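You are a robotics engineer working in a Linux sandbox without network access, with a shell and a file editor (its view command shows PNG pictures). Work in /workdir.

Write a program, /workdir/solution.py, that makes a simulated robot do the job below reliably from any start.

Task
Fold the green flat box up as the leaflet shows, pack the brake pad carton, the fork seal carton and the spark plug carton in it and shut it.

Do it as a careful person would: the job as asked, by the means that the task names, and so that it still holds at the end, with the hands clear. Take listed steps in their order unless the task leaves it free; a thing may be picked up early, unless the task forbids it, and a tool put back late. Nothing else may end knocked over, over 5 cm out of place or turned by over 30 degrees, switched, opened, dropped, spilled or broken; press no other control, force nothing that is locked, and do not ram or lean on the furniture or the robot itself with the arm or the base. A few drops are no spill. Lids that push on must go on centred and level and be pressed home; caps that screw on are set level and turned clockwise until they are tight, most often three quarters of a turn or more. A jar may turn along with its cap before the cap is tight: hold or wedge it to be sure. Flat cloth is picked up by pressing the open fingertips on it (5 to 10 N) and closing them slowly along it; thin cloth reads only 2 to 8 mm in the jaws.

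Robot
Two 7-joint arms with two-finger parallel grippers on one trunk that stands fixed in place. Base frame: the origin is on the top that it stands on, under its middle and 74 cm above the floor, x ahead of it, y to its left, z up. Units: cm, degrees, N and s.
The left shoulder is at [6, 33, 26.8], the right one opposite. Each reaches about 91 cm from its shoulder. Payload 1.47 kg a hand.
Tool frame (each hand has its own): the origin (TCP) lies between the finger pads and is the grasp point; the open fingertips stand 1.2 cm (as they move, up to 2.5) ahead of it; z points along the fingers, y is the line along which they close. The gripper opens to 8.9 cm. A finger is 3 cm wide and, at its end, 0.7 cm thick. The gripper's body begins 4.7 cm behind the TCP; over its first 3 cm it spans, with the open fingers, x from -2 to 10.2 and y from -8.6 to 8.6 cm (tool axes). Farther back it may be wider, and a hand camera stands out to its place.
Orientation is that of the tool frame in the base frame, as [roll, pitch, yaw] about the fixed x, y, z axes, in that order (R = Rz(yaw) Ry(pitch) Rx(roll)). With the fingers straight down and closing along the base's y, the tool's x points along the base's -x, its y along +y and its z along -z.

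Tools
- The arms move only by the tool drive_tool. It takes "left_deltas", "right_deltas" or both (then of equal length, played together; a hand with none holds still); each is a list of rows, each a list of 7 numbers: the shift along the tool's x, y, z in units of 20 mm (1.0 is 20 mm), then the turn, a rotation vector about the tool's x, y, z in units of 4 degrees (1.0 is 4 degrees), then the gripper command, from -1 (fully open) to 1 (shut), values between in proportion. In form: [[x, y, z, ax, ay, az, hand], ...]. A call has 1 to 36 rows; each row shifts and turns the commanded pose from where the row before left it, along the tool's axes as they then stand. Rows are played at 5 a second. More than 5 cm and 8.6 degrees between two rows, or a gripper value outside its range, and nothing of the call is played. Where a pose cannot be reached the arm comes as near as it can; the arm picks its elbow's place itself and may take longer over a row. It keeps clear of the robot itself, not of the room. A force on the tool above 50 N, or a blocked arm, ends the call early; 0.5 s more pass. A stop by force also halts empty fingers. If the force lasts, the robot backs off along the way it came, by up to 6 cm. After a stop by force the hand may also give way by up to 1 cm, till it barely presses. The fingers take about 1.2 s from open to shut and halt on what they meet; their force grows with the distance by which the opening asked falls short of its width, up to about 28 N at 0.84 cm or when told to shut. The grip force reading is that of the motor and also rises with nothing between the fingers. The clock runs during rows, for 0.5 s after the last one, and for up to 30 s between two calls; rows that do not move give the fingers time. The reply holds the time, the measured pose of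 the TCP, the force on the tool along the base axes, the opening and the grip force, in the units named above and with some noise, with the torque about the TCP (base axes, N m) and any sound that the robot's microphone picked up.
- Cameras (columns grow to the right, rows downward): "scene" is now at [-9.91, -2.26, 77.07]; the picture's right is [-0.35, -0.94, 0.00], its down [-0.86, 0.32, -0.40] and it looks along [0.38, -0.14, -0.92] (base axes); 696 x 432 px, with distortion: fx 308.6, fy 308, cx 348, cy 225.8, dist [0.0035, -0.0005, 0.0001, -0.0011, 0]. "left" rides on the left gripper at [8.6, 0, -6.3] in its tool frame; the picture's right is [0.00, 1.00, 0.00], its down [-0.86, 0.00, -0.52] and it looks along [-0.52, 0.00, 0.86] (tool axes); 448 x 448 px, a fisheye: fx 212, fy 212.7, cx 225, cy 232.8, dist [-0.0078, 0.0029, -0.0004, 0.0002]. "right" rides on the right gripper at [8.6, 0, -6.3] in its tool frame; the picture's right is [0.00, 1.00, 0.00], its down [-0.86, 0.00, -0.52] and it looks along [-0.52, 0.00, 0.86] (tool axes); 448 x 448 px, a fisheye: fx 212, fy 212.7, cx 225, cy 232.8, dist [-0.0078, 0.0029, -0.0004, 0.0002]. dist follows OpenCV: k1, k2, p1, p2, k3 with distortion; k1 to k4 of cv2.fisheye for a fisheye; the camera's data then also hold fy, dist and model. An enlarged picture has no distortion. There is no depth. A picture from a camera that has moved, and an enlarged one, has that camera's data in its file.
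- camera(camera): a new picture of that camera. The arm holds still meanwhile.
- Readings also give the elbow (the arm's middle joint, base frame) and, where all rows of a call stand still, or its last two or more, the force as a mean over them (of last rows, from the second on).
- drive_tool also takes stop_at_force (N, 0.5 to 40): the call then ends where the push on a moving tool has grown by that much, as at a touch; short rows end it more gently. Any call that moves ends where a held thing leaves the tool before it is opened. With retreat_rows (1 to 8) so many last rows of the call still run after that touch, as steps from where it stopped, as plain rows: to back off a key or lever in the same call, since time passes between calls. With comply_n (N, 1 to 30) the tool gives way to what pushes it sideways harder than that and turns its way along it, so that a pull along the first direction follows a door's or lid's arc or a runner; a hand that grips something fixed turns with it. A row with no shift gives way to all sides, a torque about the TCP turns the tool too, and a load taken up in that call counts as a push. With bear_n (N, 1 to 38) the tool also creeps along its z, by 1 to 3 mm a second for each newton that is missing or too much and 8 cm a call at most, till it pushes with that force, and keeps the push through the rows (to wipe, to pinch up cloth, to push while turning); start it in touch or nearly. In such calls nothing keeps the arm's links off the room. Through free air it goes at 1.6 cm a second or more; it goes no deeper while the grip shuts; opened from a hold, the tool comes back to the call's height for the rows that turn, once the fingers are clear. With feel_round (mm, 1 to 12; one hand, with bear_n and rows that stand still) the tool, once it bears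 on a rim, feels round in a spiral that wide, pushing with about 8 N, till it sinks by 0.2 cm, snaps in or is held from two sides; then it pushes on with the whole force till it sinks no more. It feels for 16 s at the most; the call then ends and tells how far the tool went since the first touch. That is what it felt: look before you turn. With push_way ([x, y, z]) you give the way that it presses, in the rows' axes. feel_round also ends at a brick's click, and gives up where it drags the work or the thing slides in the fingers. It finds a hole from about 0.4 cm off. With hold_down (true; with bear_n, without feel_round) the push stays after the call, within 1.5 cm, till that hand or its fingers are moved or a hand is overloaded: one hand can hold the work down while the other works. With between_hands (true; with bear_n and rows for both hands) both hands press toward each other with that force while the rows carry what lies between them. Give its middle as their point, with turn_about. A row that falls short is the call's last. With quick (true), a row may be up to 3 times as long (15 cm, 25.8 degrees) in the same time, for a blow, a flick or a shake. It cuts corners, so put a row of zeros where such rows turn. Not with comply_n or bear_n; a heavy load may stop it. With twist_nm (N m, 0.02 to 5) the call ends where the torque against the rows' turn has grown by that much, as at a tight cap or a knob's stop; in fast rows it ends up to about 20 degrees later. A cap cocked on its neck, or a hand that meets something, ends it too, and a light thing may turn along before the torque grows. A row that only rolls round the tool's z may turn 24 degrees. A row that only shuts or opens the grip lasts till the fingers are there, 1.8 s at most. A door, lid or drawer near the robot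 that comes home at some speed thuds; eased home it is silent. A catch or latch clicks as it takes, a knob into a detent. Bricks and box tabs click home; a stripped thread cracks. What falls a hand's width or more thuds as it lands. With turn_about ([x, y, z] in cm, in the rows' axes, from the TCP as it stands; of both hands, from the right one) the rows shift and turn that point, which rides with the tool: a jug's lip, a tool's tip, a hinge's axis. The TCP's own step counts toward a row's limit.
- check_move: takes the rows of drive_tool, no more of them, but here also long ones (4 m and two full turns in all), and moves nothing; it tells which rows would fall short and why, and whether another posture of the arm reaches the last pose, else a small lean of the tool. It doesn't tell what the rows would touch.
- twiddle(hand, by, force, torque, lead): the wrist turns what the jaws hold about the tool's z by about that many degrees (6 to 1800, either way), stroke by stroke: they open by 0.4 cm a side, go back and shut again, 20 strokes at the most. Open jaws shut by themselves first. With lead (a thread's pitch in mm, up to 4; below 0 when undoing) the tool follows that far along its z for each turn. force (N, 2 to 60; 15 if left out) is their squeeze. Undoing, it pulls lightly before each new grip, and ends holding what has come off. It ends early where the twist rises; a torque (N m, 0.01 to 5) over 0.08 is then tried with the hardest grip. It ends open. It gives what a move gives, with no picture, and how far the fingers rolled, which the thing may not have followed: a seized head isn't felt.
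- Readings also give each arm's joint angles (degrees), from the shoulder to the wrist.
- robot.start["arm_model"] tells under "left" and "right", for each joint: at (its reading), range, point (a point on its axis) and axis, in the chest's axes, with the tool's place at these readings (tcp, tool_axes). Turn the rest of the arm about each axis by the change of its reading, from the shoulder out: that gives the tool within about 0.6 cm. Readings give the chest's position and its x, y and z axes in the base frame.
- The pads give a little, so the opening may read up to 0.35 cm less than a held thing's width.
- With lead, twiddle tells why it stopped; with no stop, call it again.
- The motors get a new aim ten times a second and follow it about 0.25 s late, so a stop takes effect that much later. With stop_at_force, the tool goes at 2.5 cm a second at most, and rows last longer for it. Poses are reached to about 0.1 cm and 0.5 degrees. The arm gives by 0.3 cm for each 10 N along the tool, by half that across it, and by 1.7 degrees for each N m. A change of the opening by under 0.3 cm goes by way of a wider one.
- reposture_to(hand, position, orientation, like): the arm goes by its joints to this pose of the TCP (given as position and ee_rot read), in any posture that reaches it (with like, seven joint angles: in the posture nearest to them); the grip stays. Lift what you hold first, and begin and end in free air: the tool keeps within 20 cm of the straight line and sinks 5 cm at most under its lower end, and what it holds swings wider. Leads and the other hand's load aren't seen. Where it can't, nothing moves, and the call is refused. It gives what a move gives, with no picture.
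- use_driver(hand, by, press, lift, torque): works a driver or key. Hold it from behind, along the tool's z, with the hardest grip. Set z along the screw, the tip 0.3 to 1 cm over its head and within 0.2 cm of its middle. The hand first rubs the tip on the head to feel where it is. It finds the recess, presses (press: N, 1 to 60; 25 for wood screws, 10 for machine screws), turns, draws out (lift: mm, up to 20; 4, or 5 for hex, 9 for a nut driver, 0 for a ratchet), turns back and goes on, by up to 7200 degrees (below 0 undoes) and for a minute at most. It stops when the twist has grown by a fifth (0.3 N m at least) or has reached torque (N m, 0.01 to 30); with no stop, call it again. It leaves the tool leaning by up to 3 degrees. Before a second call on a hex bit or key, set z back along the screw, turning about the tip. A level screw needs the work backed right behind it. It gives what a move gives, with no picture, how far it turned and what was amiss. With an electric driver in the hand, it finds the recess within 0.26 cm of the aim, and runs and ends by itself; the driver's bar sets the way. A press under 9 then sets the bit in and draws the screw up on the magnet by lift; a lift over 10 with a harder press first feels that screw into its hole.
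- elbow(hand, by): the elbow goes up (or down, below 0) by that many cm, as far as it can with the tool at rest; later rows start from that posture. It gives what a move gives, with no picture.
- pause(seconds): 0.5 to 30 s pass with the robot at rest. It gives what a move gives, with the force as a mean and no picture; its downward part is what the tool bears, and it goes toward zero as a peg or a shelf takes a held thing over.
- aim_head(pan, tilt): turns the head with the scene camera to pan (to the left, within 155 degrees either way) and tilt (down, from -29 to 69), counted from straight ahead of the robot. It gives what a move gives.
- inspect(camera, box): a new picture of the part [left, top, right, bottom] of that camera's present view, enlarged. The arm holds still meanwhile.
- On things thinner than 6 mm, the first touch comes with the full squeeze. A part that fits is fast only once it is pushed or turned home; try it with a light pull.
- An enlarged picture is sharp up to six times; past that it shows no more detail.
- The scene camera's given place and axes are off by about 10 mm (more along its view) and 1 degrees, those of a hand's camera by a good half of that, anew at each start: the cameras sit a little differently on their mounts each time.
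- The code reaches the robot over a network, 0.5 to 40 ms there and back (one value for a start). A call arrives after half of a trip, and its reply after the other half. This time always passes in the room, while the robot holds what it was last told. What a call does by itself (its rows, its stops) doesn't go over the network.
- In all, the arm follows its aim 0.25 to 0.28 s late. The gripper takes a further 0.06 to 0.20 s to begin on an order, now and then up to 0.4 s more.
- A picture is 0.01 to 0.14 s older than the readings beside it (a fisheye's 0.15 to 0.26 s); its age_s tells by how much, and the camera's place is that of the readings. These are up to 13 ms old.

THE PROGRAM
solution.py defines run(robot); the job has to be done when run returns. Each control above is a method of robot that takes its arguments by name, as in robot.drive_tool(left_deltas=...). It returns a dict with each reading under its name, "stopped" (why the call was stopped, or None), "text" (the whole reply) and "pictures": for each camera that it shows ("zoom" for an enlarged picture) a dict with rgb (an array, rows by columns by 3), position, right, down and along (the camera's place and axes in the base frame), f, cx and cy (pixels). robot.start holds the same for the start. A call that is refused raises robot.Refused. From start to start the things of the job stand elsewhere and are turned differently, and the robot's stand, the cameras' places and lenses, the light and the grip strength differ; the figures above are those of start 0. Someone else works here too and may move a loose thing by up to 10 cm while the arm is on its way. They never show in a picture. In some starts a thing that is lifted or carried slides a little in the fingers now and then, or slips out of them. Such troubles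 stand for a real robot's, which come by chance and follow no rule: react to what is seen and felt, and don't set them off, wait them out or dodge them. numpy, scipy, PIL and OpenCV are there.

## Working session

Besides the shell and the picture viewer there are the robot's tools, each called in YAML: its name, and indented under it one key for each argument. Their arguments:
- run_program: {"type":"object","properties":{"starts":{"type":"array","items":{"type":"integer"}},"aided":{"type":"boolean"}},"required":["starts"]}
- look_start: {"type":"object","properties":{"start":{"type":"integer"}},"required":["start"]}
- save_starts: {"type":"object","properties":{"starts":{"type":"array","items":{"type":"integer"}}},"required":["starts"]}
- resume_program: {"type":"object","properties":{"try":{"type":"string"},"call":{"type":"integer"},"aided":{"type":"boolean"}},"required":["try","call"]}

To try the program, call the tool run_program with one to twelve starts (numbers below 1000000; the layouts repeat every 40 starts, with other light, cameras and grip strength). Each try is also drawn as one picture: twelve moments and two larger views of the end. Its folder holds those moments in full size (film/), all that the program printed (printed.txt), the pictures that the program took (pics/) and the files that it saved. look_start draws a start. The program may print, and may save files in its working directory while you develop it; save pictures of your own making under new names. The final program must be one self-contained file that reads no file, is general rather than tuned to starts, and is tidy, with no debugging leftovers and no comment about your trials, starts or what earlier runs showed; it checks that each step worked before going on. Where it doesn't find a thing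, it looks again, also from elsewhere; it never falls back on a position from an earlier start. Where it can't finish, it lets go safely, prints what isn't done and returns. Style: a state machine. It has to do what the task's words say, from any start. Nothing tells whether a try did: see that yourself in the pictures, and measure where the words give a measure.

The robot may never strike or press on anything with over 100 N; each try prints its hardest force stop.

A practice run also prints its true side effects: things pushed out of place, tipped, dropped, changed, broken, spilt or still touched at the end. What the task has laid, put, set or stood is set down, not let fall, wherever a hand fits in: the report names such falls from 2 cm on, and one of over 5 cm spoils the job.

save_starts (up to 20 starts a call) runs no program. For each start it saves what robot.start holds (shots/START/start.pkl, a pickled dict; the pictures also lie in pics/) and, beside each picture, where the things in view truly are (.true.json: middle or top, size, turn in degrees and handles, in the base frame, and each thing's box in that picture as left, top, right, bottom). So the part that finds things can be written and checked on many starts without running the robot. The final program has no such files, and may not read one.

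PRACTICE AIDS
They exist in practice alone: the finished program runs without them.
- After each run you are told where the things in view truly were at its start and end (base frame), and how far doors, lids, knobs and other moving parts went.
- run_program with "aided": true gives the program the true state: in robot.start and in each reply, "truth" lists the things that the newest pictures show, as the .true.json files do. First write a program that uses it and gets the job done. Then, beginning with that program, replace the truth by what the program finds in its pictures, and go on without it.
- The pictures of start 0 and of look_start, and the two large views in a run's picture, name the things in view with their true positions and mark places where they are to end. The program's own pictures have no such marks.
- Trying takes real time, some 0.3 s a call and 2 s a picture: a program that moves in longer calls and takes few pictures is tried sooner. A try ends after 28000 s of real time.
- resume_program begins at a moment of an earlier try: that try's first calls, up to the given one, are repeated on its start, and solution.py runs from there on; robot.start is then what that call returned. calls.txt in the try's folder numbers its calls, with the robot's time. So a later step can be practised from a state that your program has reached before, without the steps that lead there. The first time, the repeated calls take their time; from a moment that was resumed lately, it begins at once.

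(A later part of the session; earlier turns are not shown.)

```bash
cd /workdir; ls; wc -l src/* dev/*.py; cat src/a_head.py
```

```text
__pycache__
dev
old
pics
runs
shots
solution.py
src
start0
view
    89 src/a_head.py
   129 src/b_arm.py
   199 src/c_body.py
   292 src/e_steps.py
   178 src/f_plan.py
   316 src/g_job.py
    41 dev/b1.py
    35 dev/b2.py
    16 dev/b3.py
    24 dev/cam.py
    69 dev/devjob.py
    18 dev/e1.py
    33 dev/e2.py
    31 dev/e3.py
    44 dev/e4.py
    24 dev/e5.py
    14 dev/e6.py
    72 dev/fake.py
    32 dev/kin.py
    94 dev/lib0.py
    15 dev/mkr.py
    14 dev/mont.py
    18 dev/p1.py
    11 dev/p2.py
     7 dev/p3.py
    17 dev/p4.py
     1 dev/plan31.py
     1 dev/plan8.py
    36 dev/probe.py
    10 dev/r1.py
     7 dev/rooms.py
    10 dev/stands.py
    13 dev/t1.py
    17 dev/tplan.py
     9 dev/truth.py
  1936 total
"""Fold a flat mailer box, pack three cartons in it and shut it, with two arms.

Units are cm, degrees and N. The box frame has its origin under the middle of the box's floor,
Y towards the lid and X to the right of that.
"""
import itertools
import re
from dataclasses import dataclass

import cv2
import numpy as np
from scipy import ndimage, optimize, sparse
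from scipy.sparse.csgraph import dijkstra
from scipy.spatial.transform import Rotation

HANDS = ('left', 'right')
OTHER = {'left': 'right', 'right': 'left'}
UP = np.array([0., 0., 1.])


class Trouble(Exception):
    """A step did not work."""


# ---------------------------------------------------------------- geometry

def vec(*values):
    return np.array(values, float)


def norm(v):
    return np.linalg.norm(v, axis=-1)


def sin(degrees):
    return np.sin(np.radians(degrees))


def cos(degrees):
    return np.cos(np.radians(degrees))


def wrap(degrees):
    return (degrees + 180) % 360 - 180


def heading(degrees):
    """The level unit vector with that azimuth."""
    return np.stack([cos(degrees), sin(degrees), np.zeros_like(degrees, float)], -1)


def azimuth(v):
    return np.degrees(np.arctan2(v[..., 1], v[..., 0]))


def turn(axis, degrees):
    """Rotation matrices about one unit axis."""
    x, y, z = axis
    k = np.array([[0, -z, y], [z, 0, -x], [-y, x, 0]])
    degrees = np.asarray(degrees, float)[..., None, None]
    return np.eye(3) + sin(degrees) * k + (1 - cos(degrees)) * (k @ k)


def apply(rotation, v):
    return (rotation @ np.asarray(v, float)[..., None])[..., 0]


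def to_base(place, points):
    """Points of the frame that stands at place (x, y, yaw), in the base frame."""
    place = np.asarray(place, float)
    return apply(turn(UP, place[..., 2]), points) + place * [1, 1, 0]


def from_base(place, points):
    place = np.asarray(place, float)
    return apply(turn(UP, -place[..., 2]), points - place * [1, 1, 0])


def attitude(towards, lean=0., camera=0.):
    """Fingers down, the hand's body leaning towards an azimuth, its camera so far round from that."""
    return turn(UP, towards) @ turn([0, 1, 0], lean) @ turn(UP, camera) @ np.diag([1., -1., -1.])


def box_distance(points, low, high):
    """Signed distance of points from an axis-parallel box."""
    beyond = np.maximum(np.asarray(low) - points, points - np.asarray(high))
    return norm(np.maximum(beyond, 0)) + np.minimum(beyond.max(-1), 0)
```

```bash
cd /workdir; cat src/b_arm.py src/c_body.py
```

```text
# ---------------------------------------------------------------- arms and what stands in their way

OPEN = 8.9
TIP = 0.65      # thickness of a fingertip
HAND_BALLS = np.array([  # x, y, z in the tool frame and radius; the first two are the fingers
    [0, 0, 0.9, 1.6], [0, 0, -1.8, 1.9], [0, 2, -4, 1.9], [0, -2, -4, 1.9], [0, 3.2, -7.5, 2.8], [0, -3.2, -7.5, 2.8],
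    [7.8, 0, -7.8, 3.2], [3.5, 0, -9, 3.5], [0, 0, -13, 5], [0, 0, -19, 5], [0, 0, -24.7, 5.5]])
ARM_RADII = np.r_[HAND_BALLS[:, 3], 7, 6, 6, 6.5, 9.5, 7, 7, 10]


def finger_length(width):
    """How far the fingertips stand ahead of the TCP."""
    return np.sqrt(30.25 - (width / 2 - 0.9) ** 2) - 2.98


class Arm:
    """Kinematics of one arm, for many postures at once."""

    def __init__(self, start, hand):
        model = start['arm_model'][hand]
        axes, chest = np.array(start['chest axes']).T, np.array(start['chest position'])
        self.zero = np.array(model['at'])
        self.low, self.high = np.array(model['range']).T
        self.points = np.array(model['point']) @ axes.T + chest
        self.axes = np.array(model['axis']) @ axes.T
        self.axes /= norm(self.axes)[:, None]
        self.tcp = axes @ model['tcp'] + chest
        self.tool = Rotation.from_matrix(axes @ np.array(model['tool_axes']).T).as_matrix()
        self.foot = self.points[0] * [1, 1, 0]
        self.sense = np.sign(self.axes[0, 2])

    def frames(self, q):
        """The tool's position and axes, and a point and the axis of each joint."""
        q = np.asarray(q, float)
        rotation, shift, points, axes = np.broadcast_to(np.eye(3), q.shape[:-1] + (3, 3)), 0., [], []
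        for i in range(7):
            points.append(rotation @ self.points[i] + shift)
            axes.append(rotation @ self.axes[i])
            rotation = rotation @ turn(self.axes[i], q[..., i] - self.zero[i])
            shift = points[-1] - rotation @ self.points[i]
        return rotation @ self.tcp + shift, rotation @ self.tool, np.stack(points, -2), np.stack(axes, -2)

    def guess(self, position, rotation, swivel=0.):
        """An elbow-up posture that roughly suits a pose."""
        reach = position - 20 * rotation[..., 2] - self.foot
        q = np.zeros(reach.shape[:-1] + (7,)) + [0, 20, swivel, 105, 0, 55, 0]
        q[..., 0] = self.sense * azimuth(reach) - swivel
        _, tool, _, axes = self.frames(q)
        q[..., 6] = np.degrees(np.arctan2((np.cross(tool[..., 0], rotation[..., 0]) * axes[..., 6, :]).sum(-1),
                                          (tool[..., 0] * rotation[..., 0]).sum(-1)))
        return q

    def solve(self, position, rotation, q, rounds=10):
        """The posture next to q that reaches a pose, and by how much it misses."""
        for i in range(rounds + 1):
            at, tool, points, axes = self.frames(q)
            error = np.concatenate([position - at, 12.5 * np.cross(tool, rotation, axis=-2).sum(-1)], -1)
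            if i == rounds or norm(error).max() < 0.01:
                return q, norm(error)
            error *= np.minimum(1, 15 / (norm(error) + 1e-9))[..., None]
            slope = np.concatenate([np.cross(axes, at[..., None, :] - points), 25 * axes], -1)
            push = np.linalg.solve(slope.swapaxes(-1, -2) @ slope + 3 * np.eye(6), error[..., None])
            q = q + np.degrees(slope @ push)[..., 0]

    def follow(self, poses, swivel=0., q=None):
        """Postures along a run of poses (first axis), and the least slack that they leave."""
        q = self.guess(*poses[0][:2], swivel) if q is None else q
        postures, slack = [], np.inf
        for position, rotation, *_ in poses:
            q, miss = self.solve(position, rotation, q, 6 if postures else 10)
            limits = np.minimum(q - self.low, self.high - q).min(-1)
            slack = np.minimum(slack, np.where(miss < 0.3, np.minimum(limits - 4, q[..., 3] - 42) / 3, -10 - miss))
            postures.append(q)
        return np.array(postures), slack

    def balls(self, q):
        """Middles of the balls (ARM_RADII) that enclose the hand and the arm."""
        at, tool, points, _ = self.frames(q)
        shoulder, upper, elbow, wrist = (points[..., i, :] for i in (1, 2, 3, 5))
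        links = [wrist + share * (elbow - wrist) for share in (0, 0.25, 0.5, 0.75, 1)]
        links += [upper + share * (shoulder - upper) for share in (0.33, 0.67, 1)]
        hand = at[..., None, :] + HAND_BALLS[:, :3] @ tool.swapaxes(-1, -2)
        return np.concatenate([hand, np.stack(links, -2)], -2)


def distances(points, others):
    """The distance of each point from each of the others."""
    squares = (points ** 2).sum(-1)[..., None] + (others ** 2).sum(-1)[..., None, :] - 2 * points @ others.swapaxes(-1, -2)
    return np.sqrt(np.maximum(squares, 0))


def gap_between(balls, others):
    return (distances(balls, others) - ARM_RADII[:, None] - ARM_RADII).min((-1, -2))


@dataclass
class Room:
    """The table and the leaflet, in a frame whose Y runs towards the wall."""
    yaw: float
    low: np.ndarray         # the table's corners
    high: np.ndarray
    leaflet: np.ndarray     # its place in the base frame
    feet: list              # where the arms stand

    def inside(self, points):
        """How far within the table's edge the points lie."""
        return -box_distance(from_base([0, 0, self.yaw], points)[..., :2], self.low, self.high)

    def distance(self, points):
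        """Distance from the wall, the leaflet, the mast and the arms' feet."""
        z = points[..., 2]
        wall = self.high[1] - from_base([0, 0, self.yaw], points)[..., 1]
        x, y, _ = np.abs(np.moveaxis(from_base(self.leaflet, points), -1, 0))
        slope = np.maximum((y - 9.5) * 0.941 + z * 0.337, z - 26.5)
        leaflet = box_distance(np.stack([x, slope], -1), [-99, -99], [21, 0])
        mast = np.minimum(norm(points[..., :2]) - 4.5,
                          box_distance(np.stack([norm(points[..., :2] - [1, 0]), z], -1), [-99, -99], [6.5, 20]))
        feet = [box_distance(np.stack([norm((points - foot)[..., :2]), z], -1), [-99, -99], [6.5, 20])
                for foot in self.feet]
        return np.min([wall, leaflet, mast] + feet, 0)

    def clearance(self, balls, level=0.):
        """The room that an arm leaves; all but the fingers keep above the level."""
        free = (self.distance(balls[..., :-2, :]) - ARM_RADII[:-2]).min(-1)
        own = norm(balls[..., :12, :] - balls[..., -1:, :]) - ARM_RADII[:12] - ARM_RADII[-1]
        above = balls[..., 2:, 2] - ARM_RADII[2:] - level + 3
        return np.min([free, own.min(-1) + 2, above.min(-1)], 0)


# ---------------------------------------------------------------- moving the robot

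CLEAR = 9.      # fingertips travel this high, above the walls of the box


class Body:
    """The robot, with the poses that its hands were last told and the room that it moves in."""

    def __init__(self, robot):
        self.robot, self.reading, self.room = robot, dict(robot.start), None
        self.arms = {hand: Arm(robot.start, hand) for hand in HANDS}
        self.aim = {hand: self.pose(hand) for hand in HANDS}
        self.width = {hand: self.opening(hand) if self.opening(hand) > 0.7 else 0. for hand in HANDS}

    def call(self, tool, **arguments):
        reply = getattr(self.robot, tool)(**arguments)
        self.reading.update(reply)
        return reply

    def pose(self, hand):
        return (np.array(self.reading[hand + '_position'], float),
                Rotation.from_euler('xyz', self.reading[hand + '_ee_rot'], degrees=True).as_matrix())

    def force(self, hand):
        return np.array(self.reading[hand + '_force'], float)

    def opening(self, hand):
        return self.reading[hand + '_gripper_width']

    def joints(self, hand):
        return np.array(self.reading[hand + '_joint angles'], float)

    def course(self, hand, poses, step):
        """Poses (position, rotation, opening) cut into rows' lengths; None leaves a part as it is."""
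        course = [(*self.aim[hand], self.width[hand])]
        for pose in poses:
            position, rotation, width = course[-1]
            goal, facing, opening = (old if new is None else new for old, new in zip(course[-1], pose))
            twist = Rotation.from_matrix(rotation.T @ facing).as_rotvec(degrees=True)
            count = int(np.ceil(max(norm(goal - position) / step, norm(twist) / 6, abs(opening - width) / 1.5, 0.5)))
            course += [(position + share * (goal - position),
                        rotation @ Rotation.from_rotvec(share * twist, degrees=True).as_matrix(),
                        width + share * (opening - width)) for share in np.arange(1, count + 1) / count]
        return course[1:]

    def rows(self, hand, course):
        """The rows of drive_tool for a course."""
        rows = []
        for goal, facing, width in course:
            position, rotation = self.aim[hand]
            twist = Rotation.from_matrix(rotation.T @ facing).as_rotvec(degrees=True)
            rows.append(np.r_[(goal - position) @ rotation / 2, twist / 4, np.clip(1 - 2 * width / OPEN, -1, 1)].tolist())
            self.aim[hand], self.width[hand] = (goal, facing), width
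        return rows

    def move(self, hand, poses, step=3., carrying=False, **options):
        """Drive a hand through poses.

        Card that slides off a finger counts as a lost load with the robot, so unless the hand is
        carrying something, both hands take up their course again after such a stop."""
        course, other = self.course(hand, poses, step), OTHER[hand]
        while course:
            reply = self.call('drive_tool', **{hand + '_deltas': self.rows(hand, course[:36])}, **options)
            if not reply['stopped']:
                course = course[36:]
                continue
            held = self.aim[other]
            self.aim = {each: self.pose(each) for each in HANDS}
            row = re.search(r'row (\d+).*held thing left', reply['stopped'])
            if carrying or options or not row:
                raise Trouble(reply['stopped'])
            self.move(other, [(*held, None)])
            course = self.course(hand, course[min(int(row[1]), len(course) - 1):], 4)

    def shift(self, hand, by, step=3., **options):
        self.move(hand, [(self.aim[hand][0] + by, None, None)], step, **options)

    def lag(self, hand):
        """What has to be added to a position for the hand to get there."""
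        return self.aim[hand][0] - self.pose(hand)[0]

    def press(self, hand, pushes, limit=2.):
        """Advance in small steps until the hand pushes along each way with its force; tells if it does."""
        ways, forces = (np.array(part, float) for part in zip(*pushes))
        start, stiffness = self.aim[hand][0], np.full(len(ways), 30.)
        now = -ways @ self.force(hand)
        for _ in range(10):
            if (np.abs(forces - now) < np.maximum(1.8, 0.15 * forces)).all():
                return True
            steps = np.clip((forces - now) / stiffness, -0.6, np.where(now > 3, 0.6, 0.3))
            if (ways @ (self.aim[hand][0] - start) > limit).any():
                return False
            self.shift(hand, steps @ ways, 0.35)
            before, now = now, -ways @ self.force(hand)
            learnt = (before > 3) & (np.abs(steps) > 0.1)
            stiffness[learnt] = np.clip((now - before)[learnt] / steps[learnt], 15, 120)
        return False

    def rise(self, hand, height=CLEAR):
        """Lift a hand straight up until its fingertips are at that height."""
        short = height + 2.5 - self.aim[hand][0][2]
        if short > 0.5:
            self.shift(hand, short * UP)

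    def home(self, hand):
        """A posture that is drawn back, out of the other arm's way."""
        arm = self.arms[hand]
        postures = np.array([[arm.sense * way, -35, 0, 125, 0, 90, self.joints(hand)[6]] for way in range(-90, 91, 15)])
        balls = arm.balls(postures)
        middle = np.abs(balls[:, 0, 1])
        return postures[np.argmax(np.minimum(self.room.clearance(balls), 8) * 3 - np.abs(middle - 42))]

    def free(self, hand, postures, other):
        """The room that an arm has in postures, with the other arm in its posture."""
        balls = self.arms[hand].balls(postures)
        return np.min([self.room.clearance(balls, 5.5), balls[:, 0, 2] - 7,
                       gap_between(balls, self.arms[OTHER[hand]].balls(other))], 0)

    def route(self, hand, goal, other):
        """Postures that lead to the goal past the room and the other arm, or None."""
        arm, ends = self.arms[hand], np.array([self.joints(hand), goal])
        position, rotation = arm.frames(ends)[:2]
        inward = (arm.foot - position) * [1, 1, 0]
        inward *= np.maximum(0, 1 - 55 / norm(inward))[:, None]
        vias = [arm.solve(position + inward + UP * np.maximum(0, height - position[:, 2:]), rotation, ends)[0]
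                for height in (22, 38)]
        vias += [[[way, back, 0, elbow, 0, wrist, ends[:, 6].mean()]
                  for way in np.r_[ends[:, 0], np.linspace(*ends[:, 0], 5)[1:-1], self.home(hand)[0]]
                  for back, elbow, wrist in ((-35, 125, 90), (-55, 150, 80), (-20, 60, 100))]]
        vias = np.clip(np.concatenate(vias), arm.low + 2, arm.high - 2)
        nodes = np.r_[ends, vias[self.free(hand, vias, other) > 1.5]]
        need = np.minimum(self.free(hand, nodes, other) - 1, 1.5)
        lengths = np.abs(nodes[:, None] - nodes).max(-1) + 25
        while True:
            before, way = dijkstra(lengths, indices=0, return_predecessors=True)[1], [1]
            if before[1] < 0:
                return None
            while way[0]:
                way.insert(0, before[way[0]])
            blocked = [(a, b) for a, b in zip(way, way[1:]) if min(need[a], need[b]) > self.free(
                hand, np.linspace(nodes[a], nodes[b], int(lengths[a, b] / 4)), other).min()]
            if not blocked:
                return list(nodes[way[1:]])
            for a, b in blocked:
                lengths[a, b] = lengths[b, a] = 0

    def swing(self, hand, goal, halvings=2):
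        """Go straight to a posture by the joints, in halves where the robot refuses the whole."""
        start = self.joints(hand)
        if np.abs(goal - start).max() < 1:
            return
        position, rotation = self.arms[hand].frames(goal)[:2]
        try:
            reply = self.call('reposture_to', hand=hand, position=position.tolist(), like=goal.tolist(),
                              orientation=Rotation.from_matrix(rotation).as_euler('xyz', degrees=True).tolist())
        except self.robot.Refused as refusal:
            if not halvings:
                raise Trouble(f'the {hand} arm may not move: {refusal}')
            self.swing(hand, (start + goal) / 2, halvings - 1)
            self.swing(hand, goal, halvings - 1)
            return
        self.aim[hand] = position, rotation
        if reply['stopped']:
            self.aim = {each: self.pose(each) for each in HANDS}
            raise Trouble(f"the {hand} arm was stopped on its way: {reply['stopped']}")

    def travel(self, goals):
        """Bring one arm or both to postures, one stepping aside for the other where need be."""
        goals = dict(goals)
        for hand in goals:
            self.rise(hand)
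        aside = []
        while goals:
            for hand, goal in goals.items():
                other = self.joints(OTHER[hand])
                roomy = gap_between(self.arms[hand].balls(goal), self.arms[OTHER[hand]].balls(other)) > 0
                route = roomy and self.route(hand, goal, other)
                if route:
                    del goals[hand]
                    break
            else:
                for hand in sorted(set(HANDS) - set(aside), key=lambda each: each in goals):
                    self.rise(hand)
                    route = self.route(hand, self.home(hand), self.joints(OTHER[hand]))
                    if route:
                        aside.append(hand)
                        break
                else:
                    raise Trouble('the arms find no free way')
            for posture in route:
                self.swing(hand, posture)



    def make_room(self, hand, postures):
        """Send the other arm home if it stands near any of these postures."""
        other = OTHER[hand]
        if gap_between(self.arms[hand].balls(postures), self.arms[other].balls(self.joints(other))).min() < 4:
            self.travel({other: self.home(other)})
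```

```bash
cd /workdir; cat src/e_steps.py
```

```text
# ---------------------------------------------------------------- the steps of the leaflet

CARD = 0.3
STIFFNESS = 14.     # of an arm across its tool, in N/cm
NOTCH = 0.7     # a step on the back of each finger lies this far behind its tip
SIDE_X, WALL_Y, EAR_Y, LID_Y, WING_X, FLAP_Y, WALL = 9.65, 8.16, 7.81, 12.94, 9.2, 28.24, 4.8


def along(corners, spacing=3.):
    """Points along a line through corners."""
    corners = np.array(corners, float)
    return np.concatenate([np.linspace(a, b, int(norm(b - a) / spacing) + 1, endpoint=False)
                           for a, b in zip(corners, corners[1:])] + [corners[-1:]])


def mirrored(half, z):
    """Points round an outline, of which the right half is given."""
    return along([(x, y, z) for x, y in half + [(-x, y) for x, y in half[::-1]] + half[:1]])


LID_OUTLINE = [(13.2, 18.3), (13.2, 26.2), (8.5, 28.2), (7.5, 32.2)]
FLAT = mirrored([(9.3, -18.4), (14.4, -13), (14.4, 13)] + LID_OUTLINE, 1)
SIDES_UP = mirrored([(9.3, -18.4), (11, -13.7), (11, 13)] + LID_OUTLINE, 1)
FRONT_UP = mirrored([(10, -8.5), (10, 13)] + LID_OUTLINE, 1)
WINGS_UP = mirrored([(10, -8.5), (10, 28.5)], 1)
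RIM = mirrored([(SIDE_X, -7.5), (SIDE_X, EAR_Y)], WALL)


def fingers_at(tip, rotation, width=0.):
    """The pose that puts the middle between the fingertips at a point."""
    return tip - rotation[..., 2] * finger_length(width), rotation, width


class Step:
    """One hand presses the card on the table at `hold`, leaning towards `away`; the other works."""
    name, hold, away, weight, brace, grounded = '', None, 0., 15., 0., ()
    variants = (90, -90)

    def keys(self, variant):
        """The poses, in the box frame, that the working hand has to reach; the first is clear of the box."""
        raise NotImplementedError

    def last_keys(self, variant):
        """The poses that it has to reach after the other hand has left."""
        return []

    def perform(self, job):
        raise NotImplementedError


class Fold(Step):
    """Fold a panel that lies flat: prise its edge off the table, then push it over its crease."""
    lean, grip, brace, prise, probe = 18., 11., 5., (0, 8, 16, 24, 33), 4

    def __init__(self, name, crease, out, length, angle, hold):
        self.name, self.crease, self.out, self.length, self.angle = name, vec(*crease, 0), out, length, angle
        self.hold, self.away = vec(*hold, CARD), out + 180
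        self.grounded = [self.crease + heading(out) * (length + 1.5)]

    def pose(self, variant, x, z, lean, width=0.):
        """Fingers with their innermost tip edge x out from the crease and z above the table."""
        out = heading(self.out)
        tip = self.crease + x * out + z * UP + (TIP + width / 2) * (out * cos(lean) - UP * sin(lean))
        return fingers_at(tip, attitude(self.out, lean, variant), width)

    def corner(self, job):
        """Where (x, z) the innermost tip edge of the working hand is."""
        tip = job.tip() - self.crease
        lean = np.degrees(np.arccos(-job.body.pose(job.stance.worker)[1][2, 2].clip(-1, 1)))
        return vec(tip @ heading(self.out) - TIP * cos(lean), tip[2] + TIP * sin(lean))

    @staticmethod
    def arc(angle, radius):
        """Where a point of the panel's outer face is (x, z) at a fold angle."""
        return vec(radius * cos(angle) + CARD / 2 * sin(angle), CARD / 2 * (1 - cos(angle)) + radius * sin(angle))

    def notched(self, angle, length):
        """Where the tip is (x, z) when the panel's edge sits in the notch on the finger's back."""
        return np.maximum(self.arc(angle, length) - NOTCH * vec(sin(self.lean), cos(self.lean)), [-99, 0.45])

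    def path(self):
        under = [self.notched(angle, self.length - 0.4) for angle in (17, 28, 40, 55)]
        return under + [self.arc(angle, self.length - 1) for angle in np.linspace(70, self.angle, 7)]

    def keys(self, variant):
        path = self.path()
        return [self.pose(variant, self.length + 1.2, CLEAR, 0), self.pose(variant, self.length + 1.2, 0, 0),
                self.pose(variant, self.length + 1.2, 0.5, self.lean),
                self.pose(variant, *max(path, key=lambda point: point[1]), self.lean),
                self.pose(variant, *path[-1], self.lean)]

    def bite(self, job):
        """Wedge the shut fingers against the panel's edge and lift it by friction; tells if far enough for a set."""
        body, hand, variant = job.body, job.stance.worker, job.stance.variant
        inward = -heading(self.out + job.place[2])
        job.approach([self.pose(variant, self.length + 1.2, 0.5, 0)])
        job.work([self.pose(variant, self.length + 1.2, -0.2, 0)], 0.15)
        body.press(hand, [(-UP, 3)])
        body.shift(hand, 1.2 * inward, 0.4)
        if not body.press(hand, [(-UP, 3), (inward, self.grip)], 1.8):
            return False
        job.log('edge')
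        job.place = job.place - np.clip(self.corner(job)[0] + 0.1 - self.length, -1, 1) * inward
        for last, angle in zip(self.prise, self.prise[1:]):
            x, z = self.arc(angle, self.length) - self.arc(last, self.length)
            more = np.clip((self.grip + body.force(hand) @ inward) / STIFFNESS, -0.2, 0.4)
            body.shift(hand, z * UP + (more + 0.1 - x) * inward, 0.3)
            if -body.force(hand) @ inward < 2:
                job.log(f'lost {angle}')
                return last > 14
        job.log('prised')
        return True

    def resisted(self, job, angle):
        """Whether the panel pushes back on the fingers, as it does when they hold it at that angle."""
        job.body.call('pause', seconds=0.5)
        force = np.array(job.body.reading[job.stance.worker + '_mean force'])
        job.log(f'felt {angle} {force @ (heading(self.out + job.place[2]) * sin(angle) - UP * cos(angle)):.1f}')
        return force @ (heading(self.out + job.place[2]) * sin(angle) - UP * cos(angle)) > 7 / self.length

    def lift(self, job):
        """Get the fingers under the panel and take it along its path."""
        variant, path = job.stance.variant, self.path()
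        job.work([self.pose(variant, self.length + 1.2, CLEAR, 0)], 3)
        for _ in range(3):
            bitten = self.bite(job)
            job.work([self.pose(variant, self.length + 1.5, self.corner(job)[1] + 0.3, 0)])
            if not bitten:
                continue
            job.approach([self.pose(variant, self.length + 1.2, 0.8, 12)])
            job.log('set')
            job.work([self.pose(variant, x, 0.22, 12) for x in (self.length + 1, self.length - 0.4)], 0.3)
            job.work([self.pose(variant, *point, self.lean) for point in path[:self.probe]], 0.7)
            if self.resisted(job, 55):
                job.work([self.pose(variant, *point, self.lean) for point in path[self.probe:]])
                job.log('lifted')
                return
            job.work([self.pose(variant, self.length + 1.2, path[self.probe - 1][1], 0)], 2)
        raise Trouble(f'the {self.name} did not come off the table')

    def perform(self, job):
        variant = job.stance.variant
        self.lift(job)
        x, z = np.clip(self.path()[-1] - self.corner(job), -0.5, 0.5)
        job.body.shift(job.stance.worker, x * heading(self.out + job.place[2]) + z * UP, 0.3)
        job.body.call('pause', seconds=6)
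        if not self.resisted(job, self.angle):
            raise Trouble(f'the {self.name} got away from the fingers')
        back = [self.arc(angle, self.length - 0.5) for angle in np.linspace(self.angle - 15, 75, 5)]
        job.work([self.pose(variant, *point, self.lean) for point in back + [vec(2.5, CLEAR)]], 2)
        job.log('left')


class Ear(Step):
    """Sweep an ear of a raised side round its upright crease."""
    variants, angle, weight = (0, 90, 180, -90), 150, 10.

    def __init__(self, name, side, end):
        self.name, self.mirror = name, vec(side, end, 0)
        self.hold, self.away = vec(-2 * side, -2 * end, CARD), azimuth(-self.mirror)

    def pose(self, variant, angle, z=1.5):
        """Shut fingers against the ear's outer face at a fold angle."""
        rotation = attitude(variant)
        outward, behind = vec(-sin(angle), cos(angle), 0) * self.mirror, vec(cos(angle), sin(angle), 0) * self.mirror
        bulk = np.abs(behind @ rotation[:, :2]) @ [1.5, 1.3] + CARD / 2
        return fingers_at(vec(SIDE_X + 0.3, EAR_Y, 0) * self.mirror + 3.3 * outward + bulk * behind + z * UP, rotation)

    def keys(self, variant):
        return [self.pose(variant, -35, CLEAR), self.pose(variant, -35), self.pose(variant, self.angle)]

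    def perform(self, job):
        variant = job.stance.variant
        job.approach(self.keys(variant)[:2])
        job.work([self.pose(variant, angle) for angle in np.linspace(-15, self.angle, 11)], 1.8)
        job.body.call('pause', seconds=4)
        job.log('held')
        job.work([self.pose(variant, angle) for angle in np.linspace(self.angle - 20, 65, 4)]
                 + [self.pose(variant, 65, CLEAR)], 3)
        job.log('left')


class Front(Fold):
    """Raise the front wall, roll its inner half over the ears and pinch the tabs into their slots."""
    grip, prise = 9., (0, 5, 11, 18, 26, 34)

    def __init__(self):
        super().__init__('front wall', (0, -WALL_Y), -90., 10.05, 90, (0, 3))

    def path(self):
        raising = [self.notched(angle, self.length - 0.4) for angle in (10, 22, 38, 55)]
        raising += [self.arc(angle, self.length - 1) for angle in (72, 90)]
        return raising + [vec(-0.2, WALL + 0.2) + self.arc(angle, 4) for angle in np.linspace(105, 160, 5)]

    def astride(self, variant, inner, outer, z):
        """Upright fingers with their pads at these distances out from the crease."""
        return self.pose(variant, inner - TIP, z, 0, outer - inner)

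    def tucking(self, variant, angle):
        """Shut fingers that draw the inner wall down, from inside the box."""
        lean = np.interp(angle, [160, 200, 260], [18, 0, -18])
        x, z = vec(-0.68, WALL) + self.arc(angle, 3.4) - 2 * TIP * vec(cos(lean), -sin(lean))
        return self.pose(variant, x, z, lean)

    def keys(self, variant):
        return super().keys(variant) + [self.tucking(variant, 270), self.astride(variant, -6, 0.3, 2.6)]

    def perform(self, job):
        body, hand, variant = job.body, job.stance.worker, job.stance.variant
        out = heading(self.out + job.place[2])
        self.lift(job)
        for angle in (180, 200, 220, 240, 255, 270):
            job.work([self.tucking(variant, angle)], 0.6)
            job.log(f'tuck {angle}')
        for force in (10, 14):
            body.press(hand, [(out, force)], 1.)
            job.log(f'push {force}')
        body.call('pause', seconds=4)
        job.work([self.tucking(variant, angle) for angle in (240, 210, 180)] + [self.pose(variant, -4.5, CLEAR + 1, 0)])
        job.log('released')
        body.call('camera', camera=hand)
        job.approach([self.astride(variant, -3, 4.2, CLEAR + 1)])
        for inner, outer, z in ((-3, 4.2, 2.8), (-6, 0.3, 2.8), (-4.7, 0.3, 2.6), (-4.2, 0.3, 1.7), (-3.5, 0.3, 0.9),
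                                (-2.5, 0.3, 0.8), (-1.5, 0.3, 0.8), (-0.35, -0.35, 0.8)):
            job.work([self.astride(variant, inner, outer, z)], 0.4 if inner != -3 else 1.5)
            job.log(f'{inner} {outer} {z}')
        body.call('pause', seconds=2)
        job.log('pinched')
        job.work([self.astride(variant, -1.9, 1.2, 1.2)])
        job.log('opened')
        job.work([self.astride(variant, -1.9, 1.2, CLEAR)], 3)
        job.log('left')


class Pack(Step):
    """Lay the cartons on the box's floor."""
    name = 'cartons'

    def keys(self, variant):
        return [fingers_at(vec(x, 0, z), attitude(variant), 7) for x, z in ((0, CLEAR + 3), (-5, 1), (5, 1))]


class Lid(Fold):
    """Raise the back wall with the lid, and bring the lid down on the box."""
    grip, brace, prise, probe = 7., 3., (0, 3, 7, 12, 18, 25), 7

    def __init__(self):
        super().__init__('lid', (0, WALL_Y), 90., FLAP_Y - WALL_Y + CARD / 2, 90, (1, -2.5))
        self.hold[2] += 2.2

    def over(self, angle):
        """Where the tip is (x, z) on the lid once the back wall stands; it slides towards the hinge."""
        return vec(0, WALL) + self.arc(angle, np.interp(angle, [90, 180], [14.2, 12]))

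    def path(self):
        raising = [self.notched(angle, self.length - 0.4) for angle in np.linspace(7, 55, 7)]
        raising += [self.arc(angle, self.length - 1) for angle in (70, 80, 90)]
        return raising + [self.over(angle) for angle in np.linspace(97, 122, 4)]

    def last_keys(self, variant):
        return [self.pose(variant, *self.over(180), self.lean)]

    def perform(self, job):
        body, hand, variant = job.body, job.stance.worker, job.stance.variant
        self.lift(job)
        job.withdraw()
        job.log('alone')
        for angle in (130, 140, 150, 157, 163, 168, 173, 177, 180):
            job.work([self.pose(variant, *self.over(angle), self.lean)], 0.8)
            job.log(f'{angle}')
        body.press(hand, [(-UP, 8)], 1.)
        job.log('pressed')
        body.call('pause', seconds=5)
        job.log('waited')
        body.shift(hand, UP, 0.3)
        job.log('up 1')
        body.shift(hand, 3 * UP, 0.6)
        job.log('up 4')


STAGES = [  # the card's outline before each stage, and the stage's steps, whose order is free
    (FLAT, [Fold('left side', (-SIDE_X, 0), 180., WALL, 147, (2, 0)), Fold('right side', (SIDE_X, 0), 0., WALL, 147, (-2, 0))]),
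    (SIDES_UP, [Ear('left front ear', -1, -1), Ear('right front ear', 1, -1),
                Ear('left back ear', -1, 1), Ear('right back ear', 1, 1)]),
    (SIDES_UP, [Front()]),
    (FRONT_UP, [Fold('left lid wing', (-WING_X, 22.2), 180., 4., 160, (2, 21)),
                Fold('right lid wing', (WING_X, 22.2), 0., 4., 160, (-2, 21)),
                Fold('lid flap', (0, FLAP_Y), 90., 3.96, 168, (0, 18))]),
    (WINGS_UP, [Pack()]),
    (WINGS_UP, [Lid()])]
```

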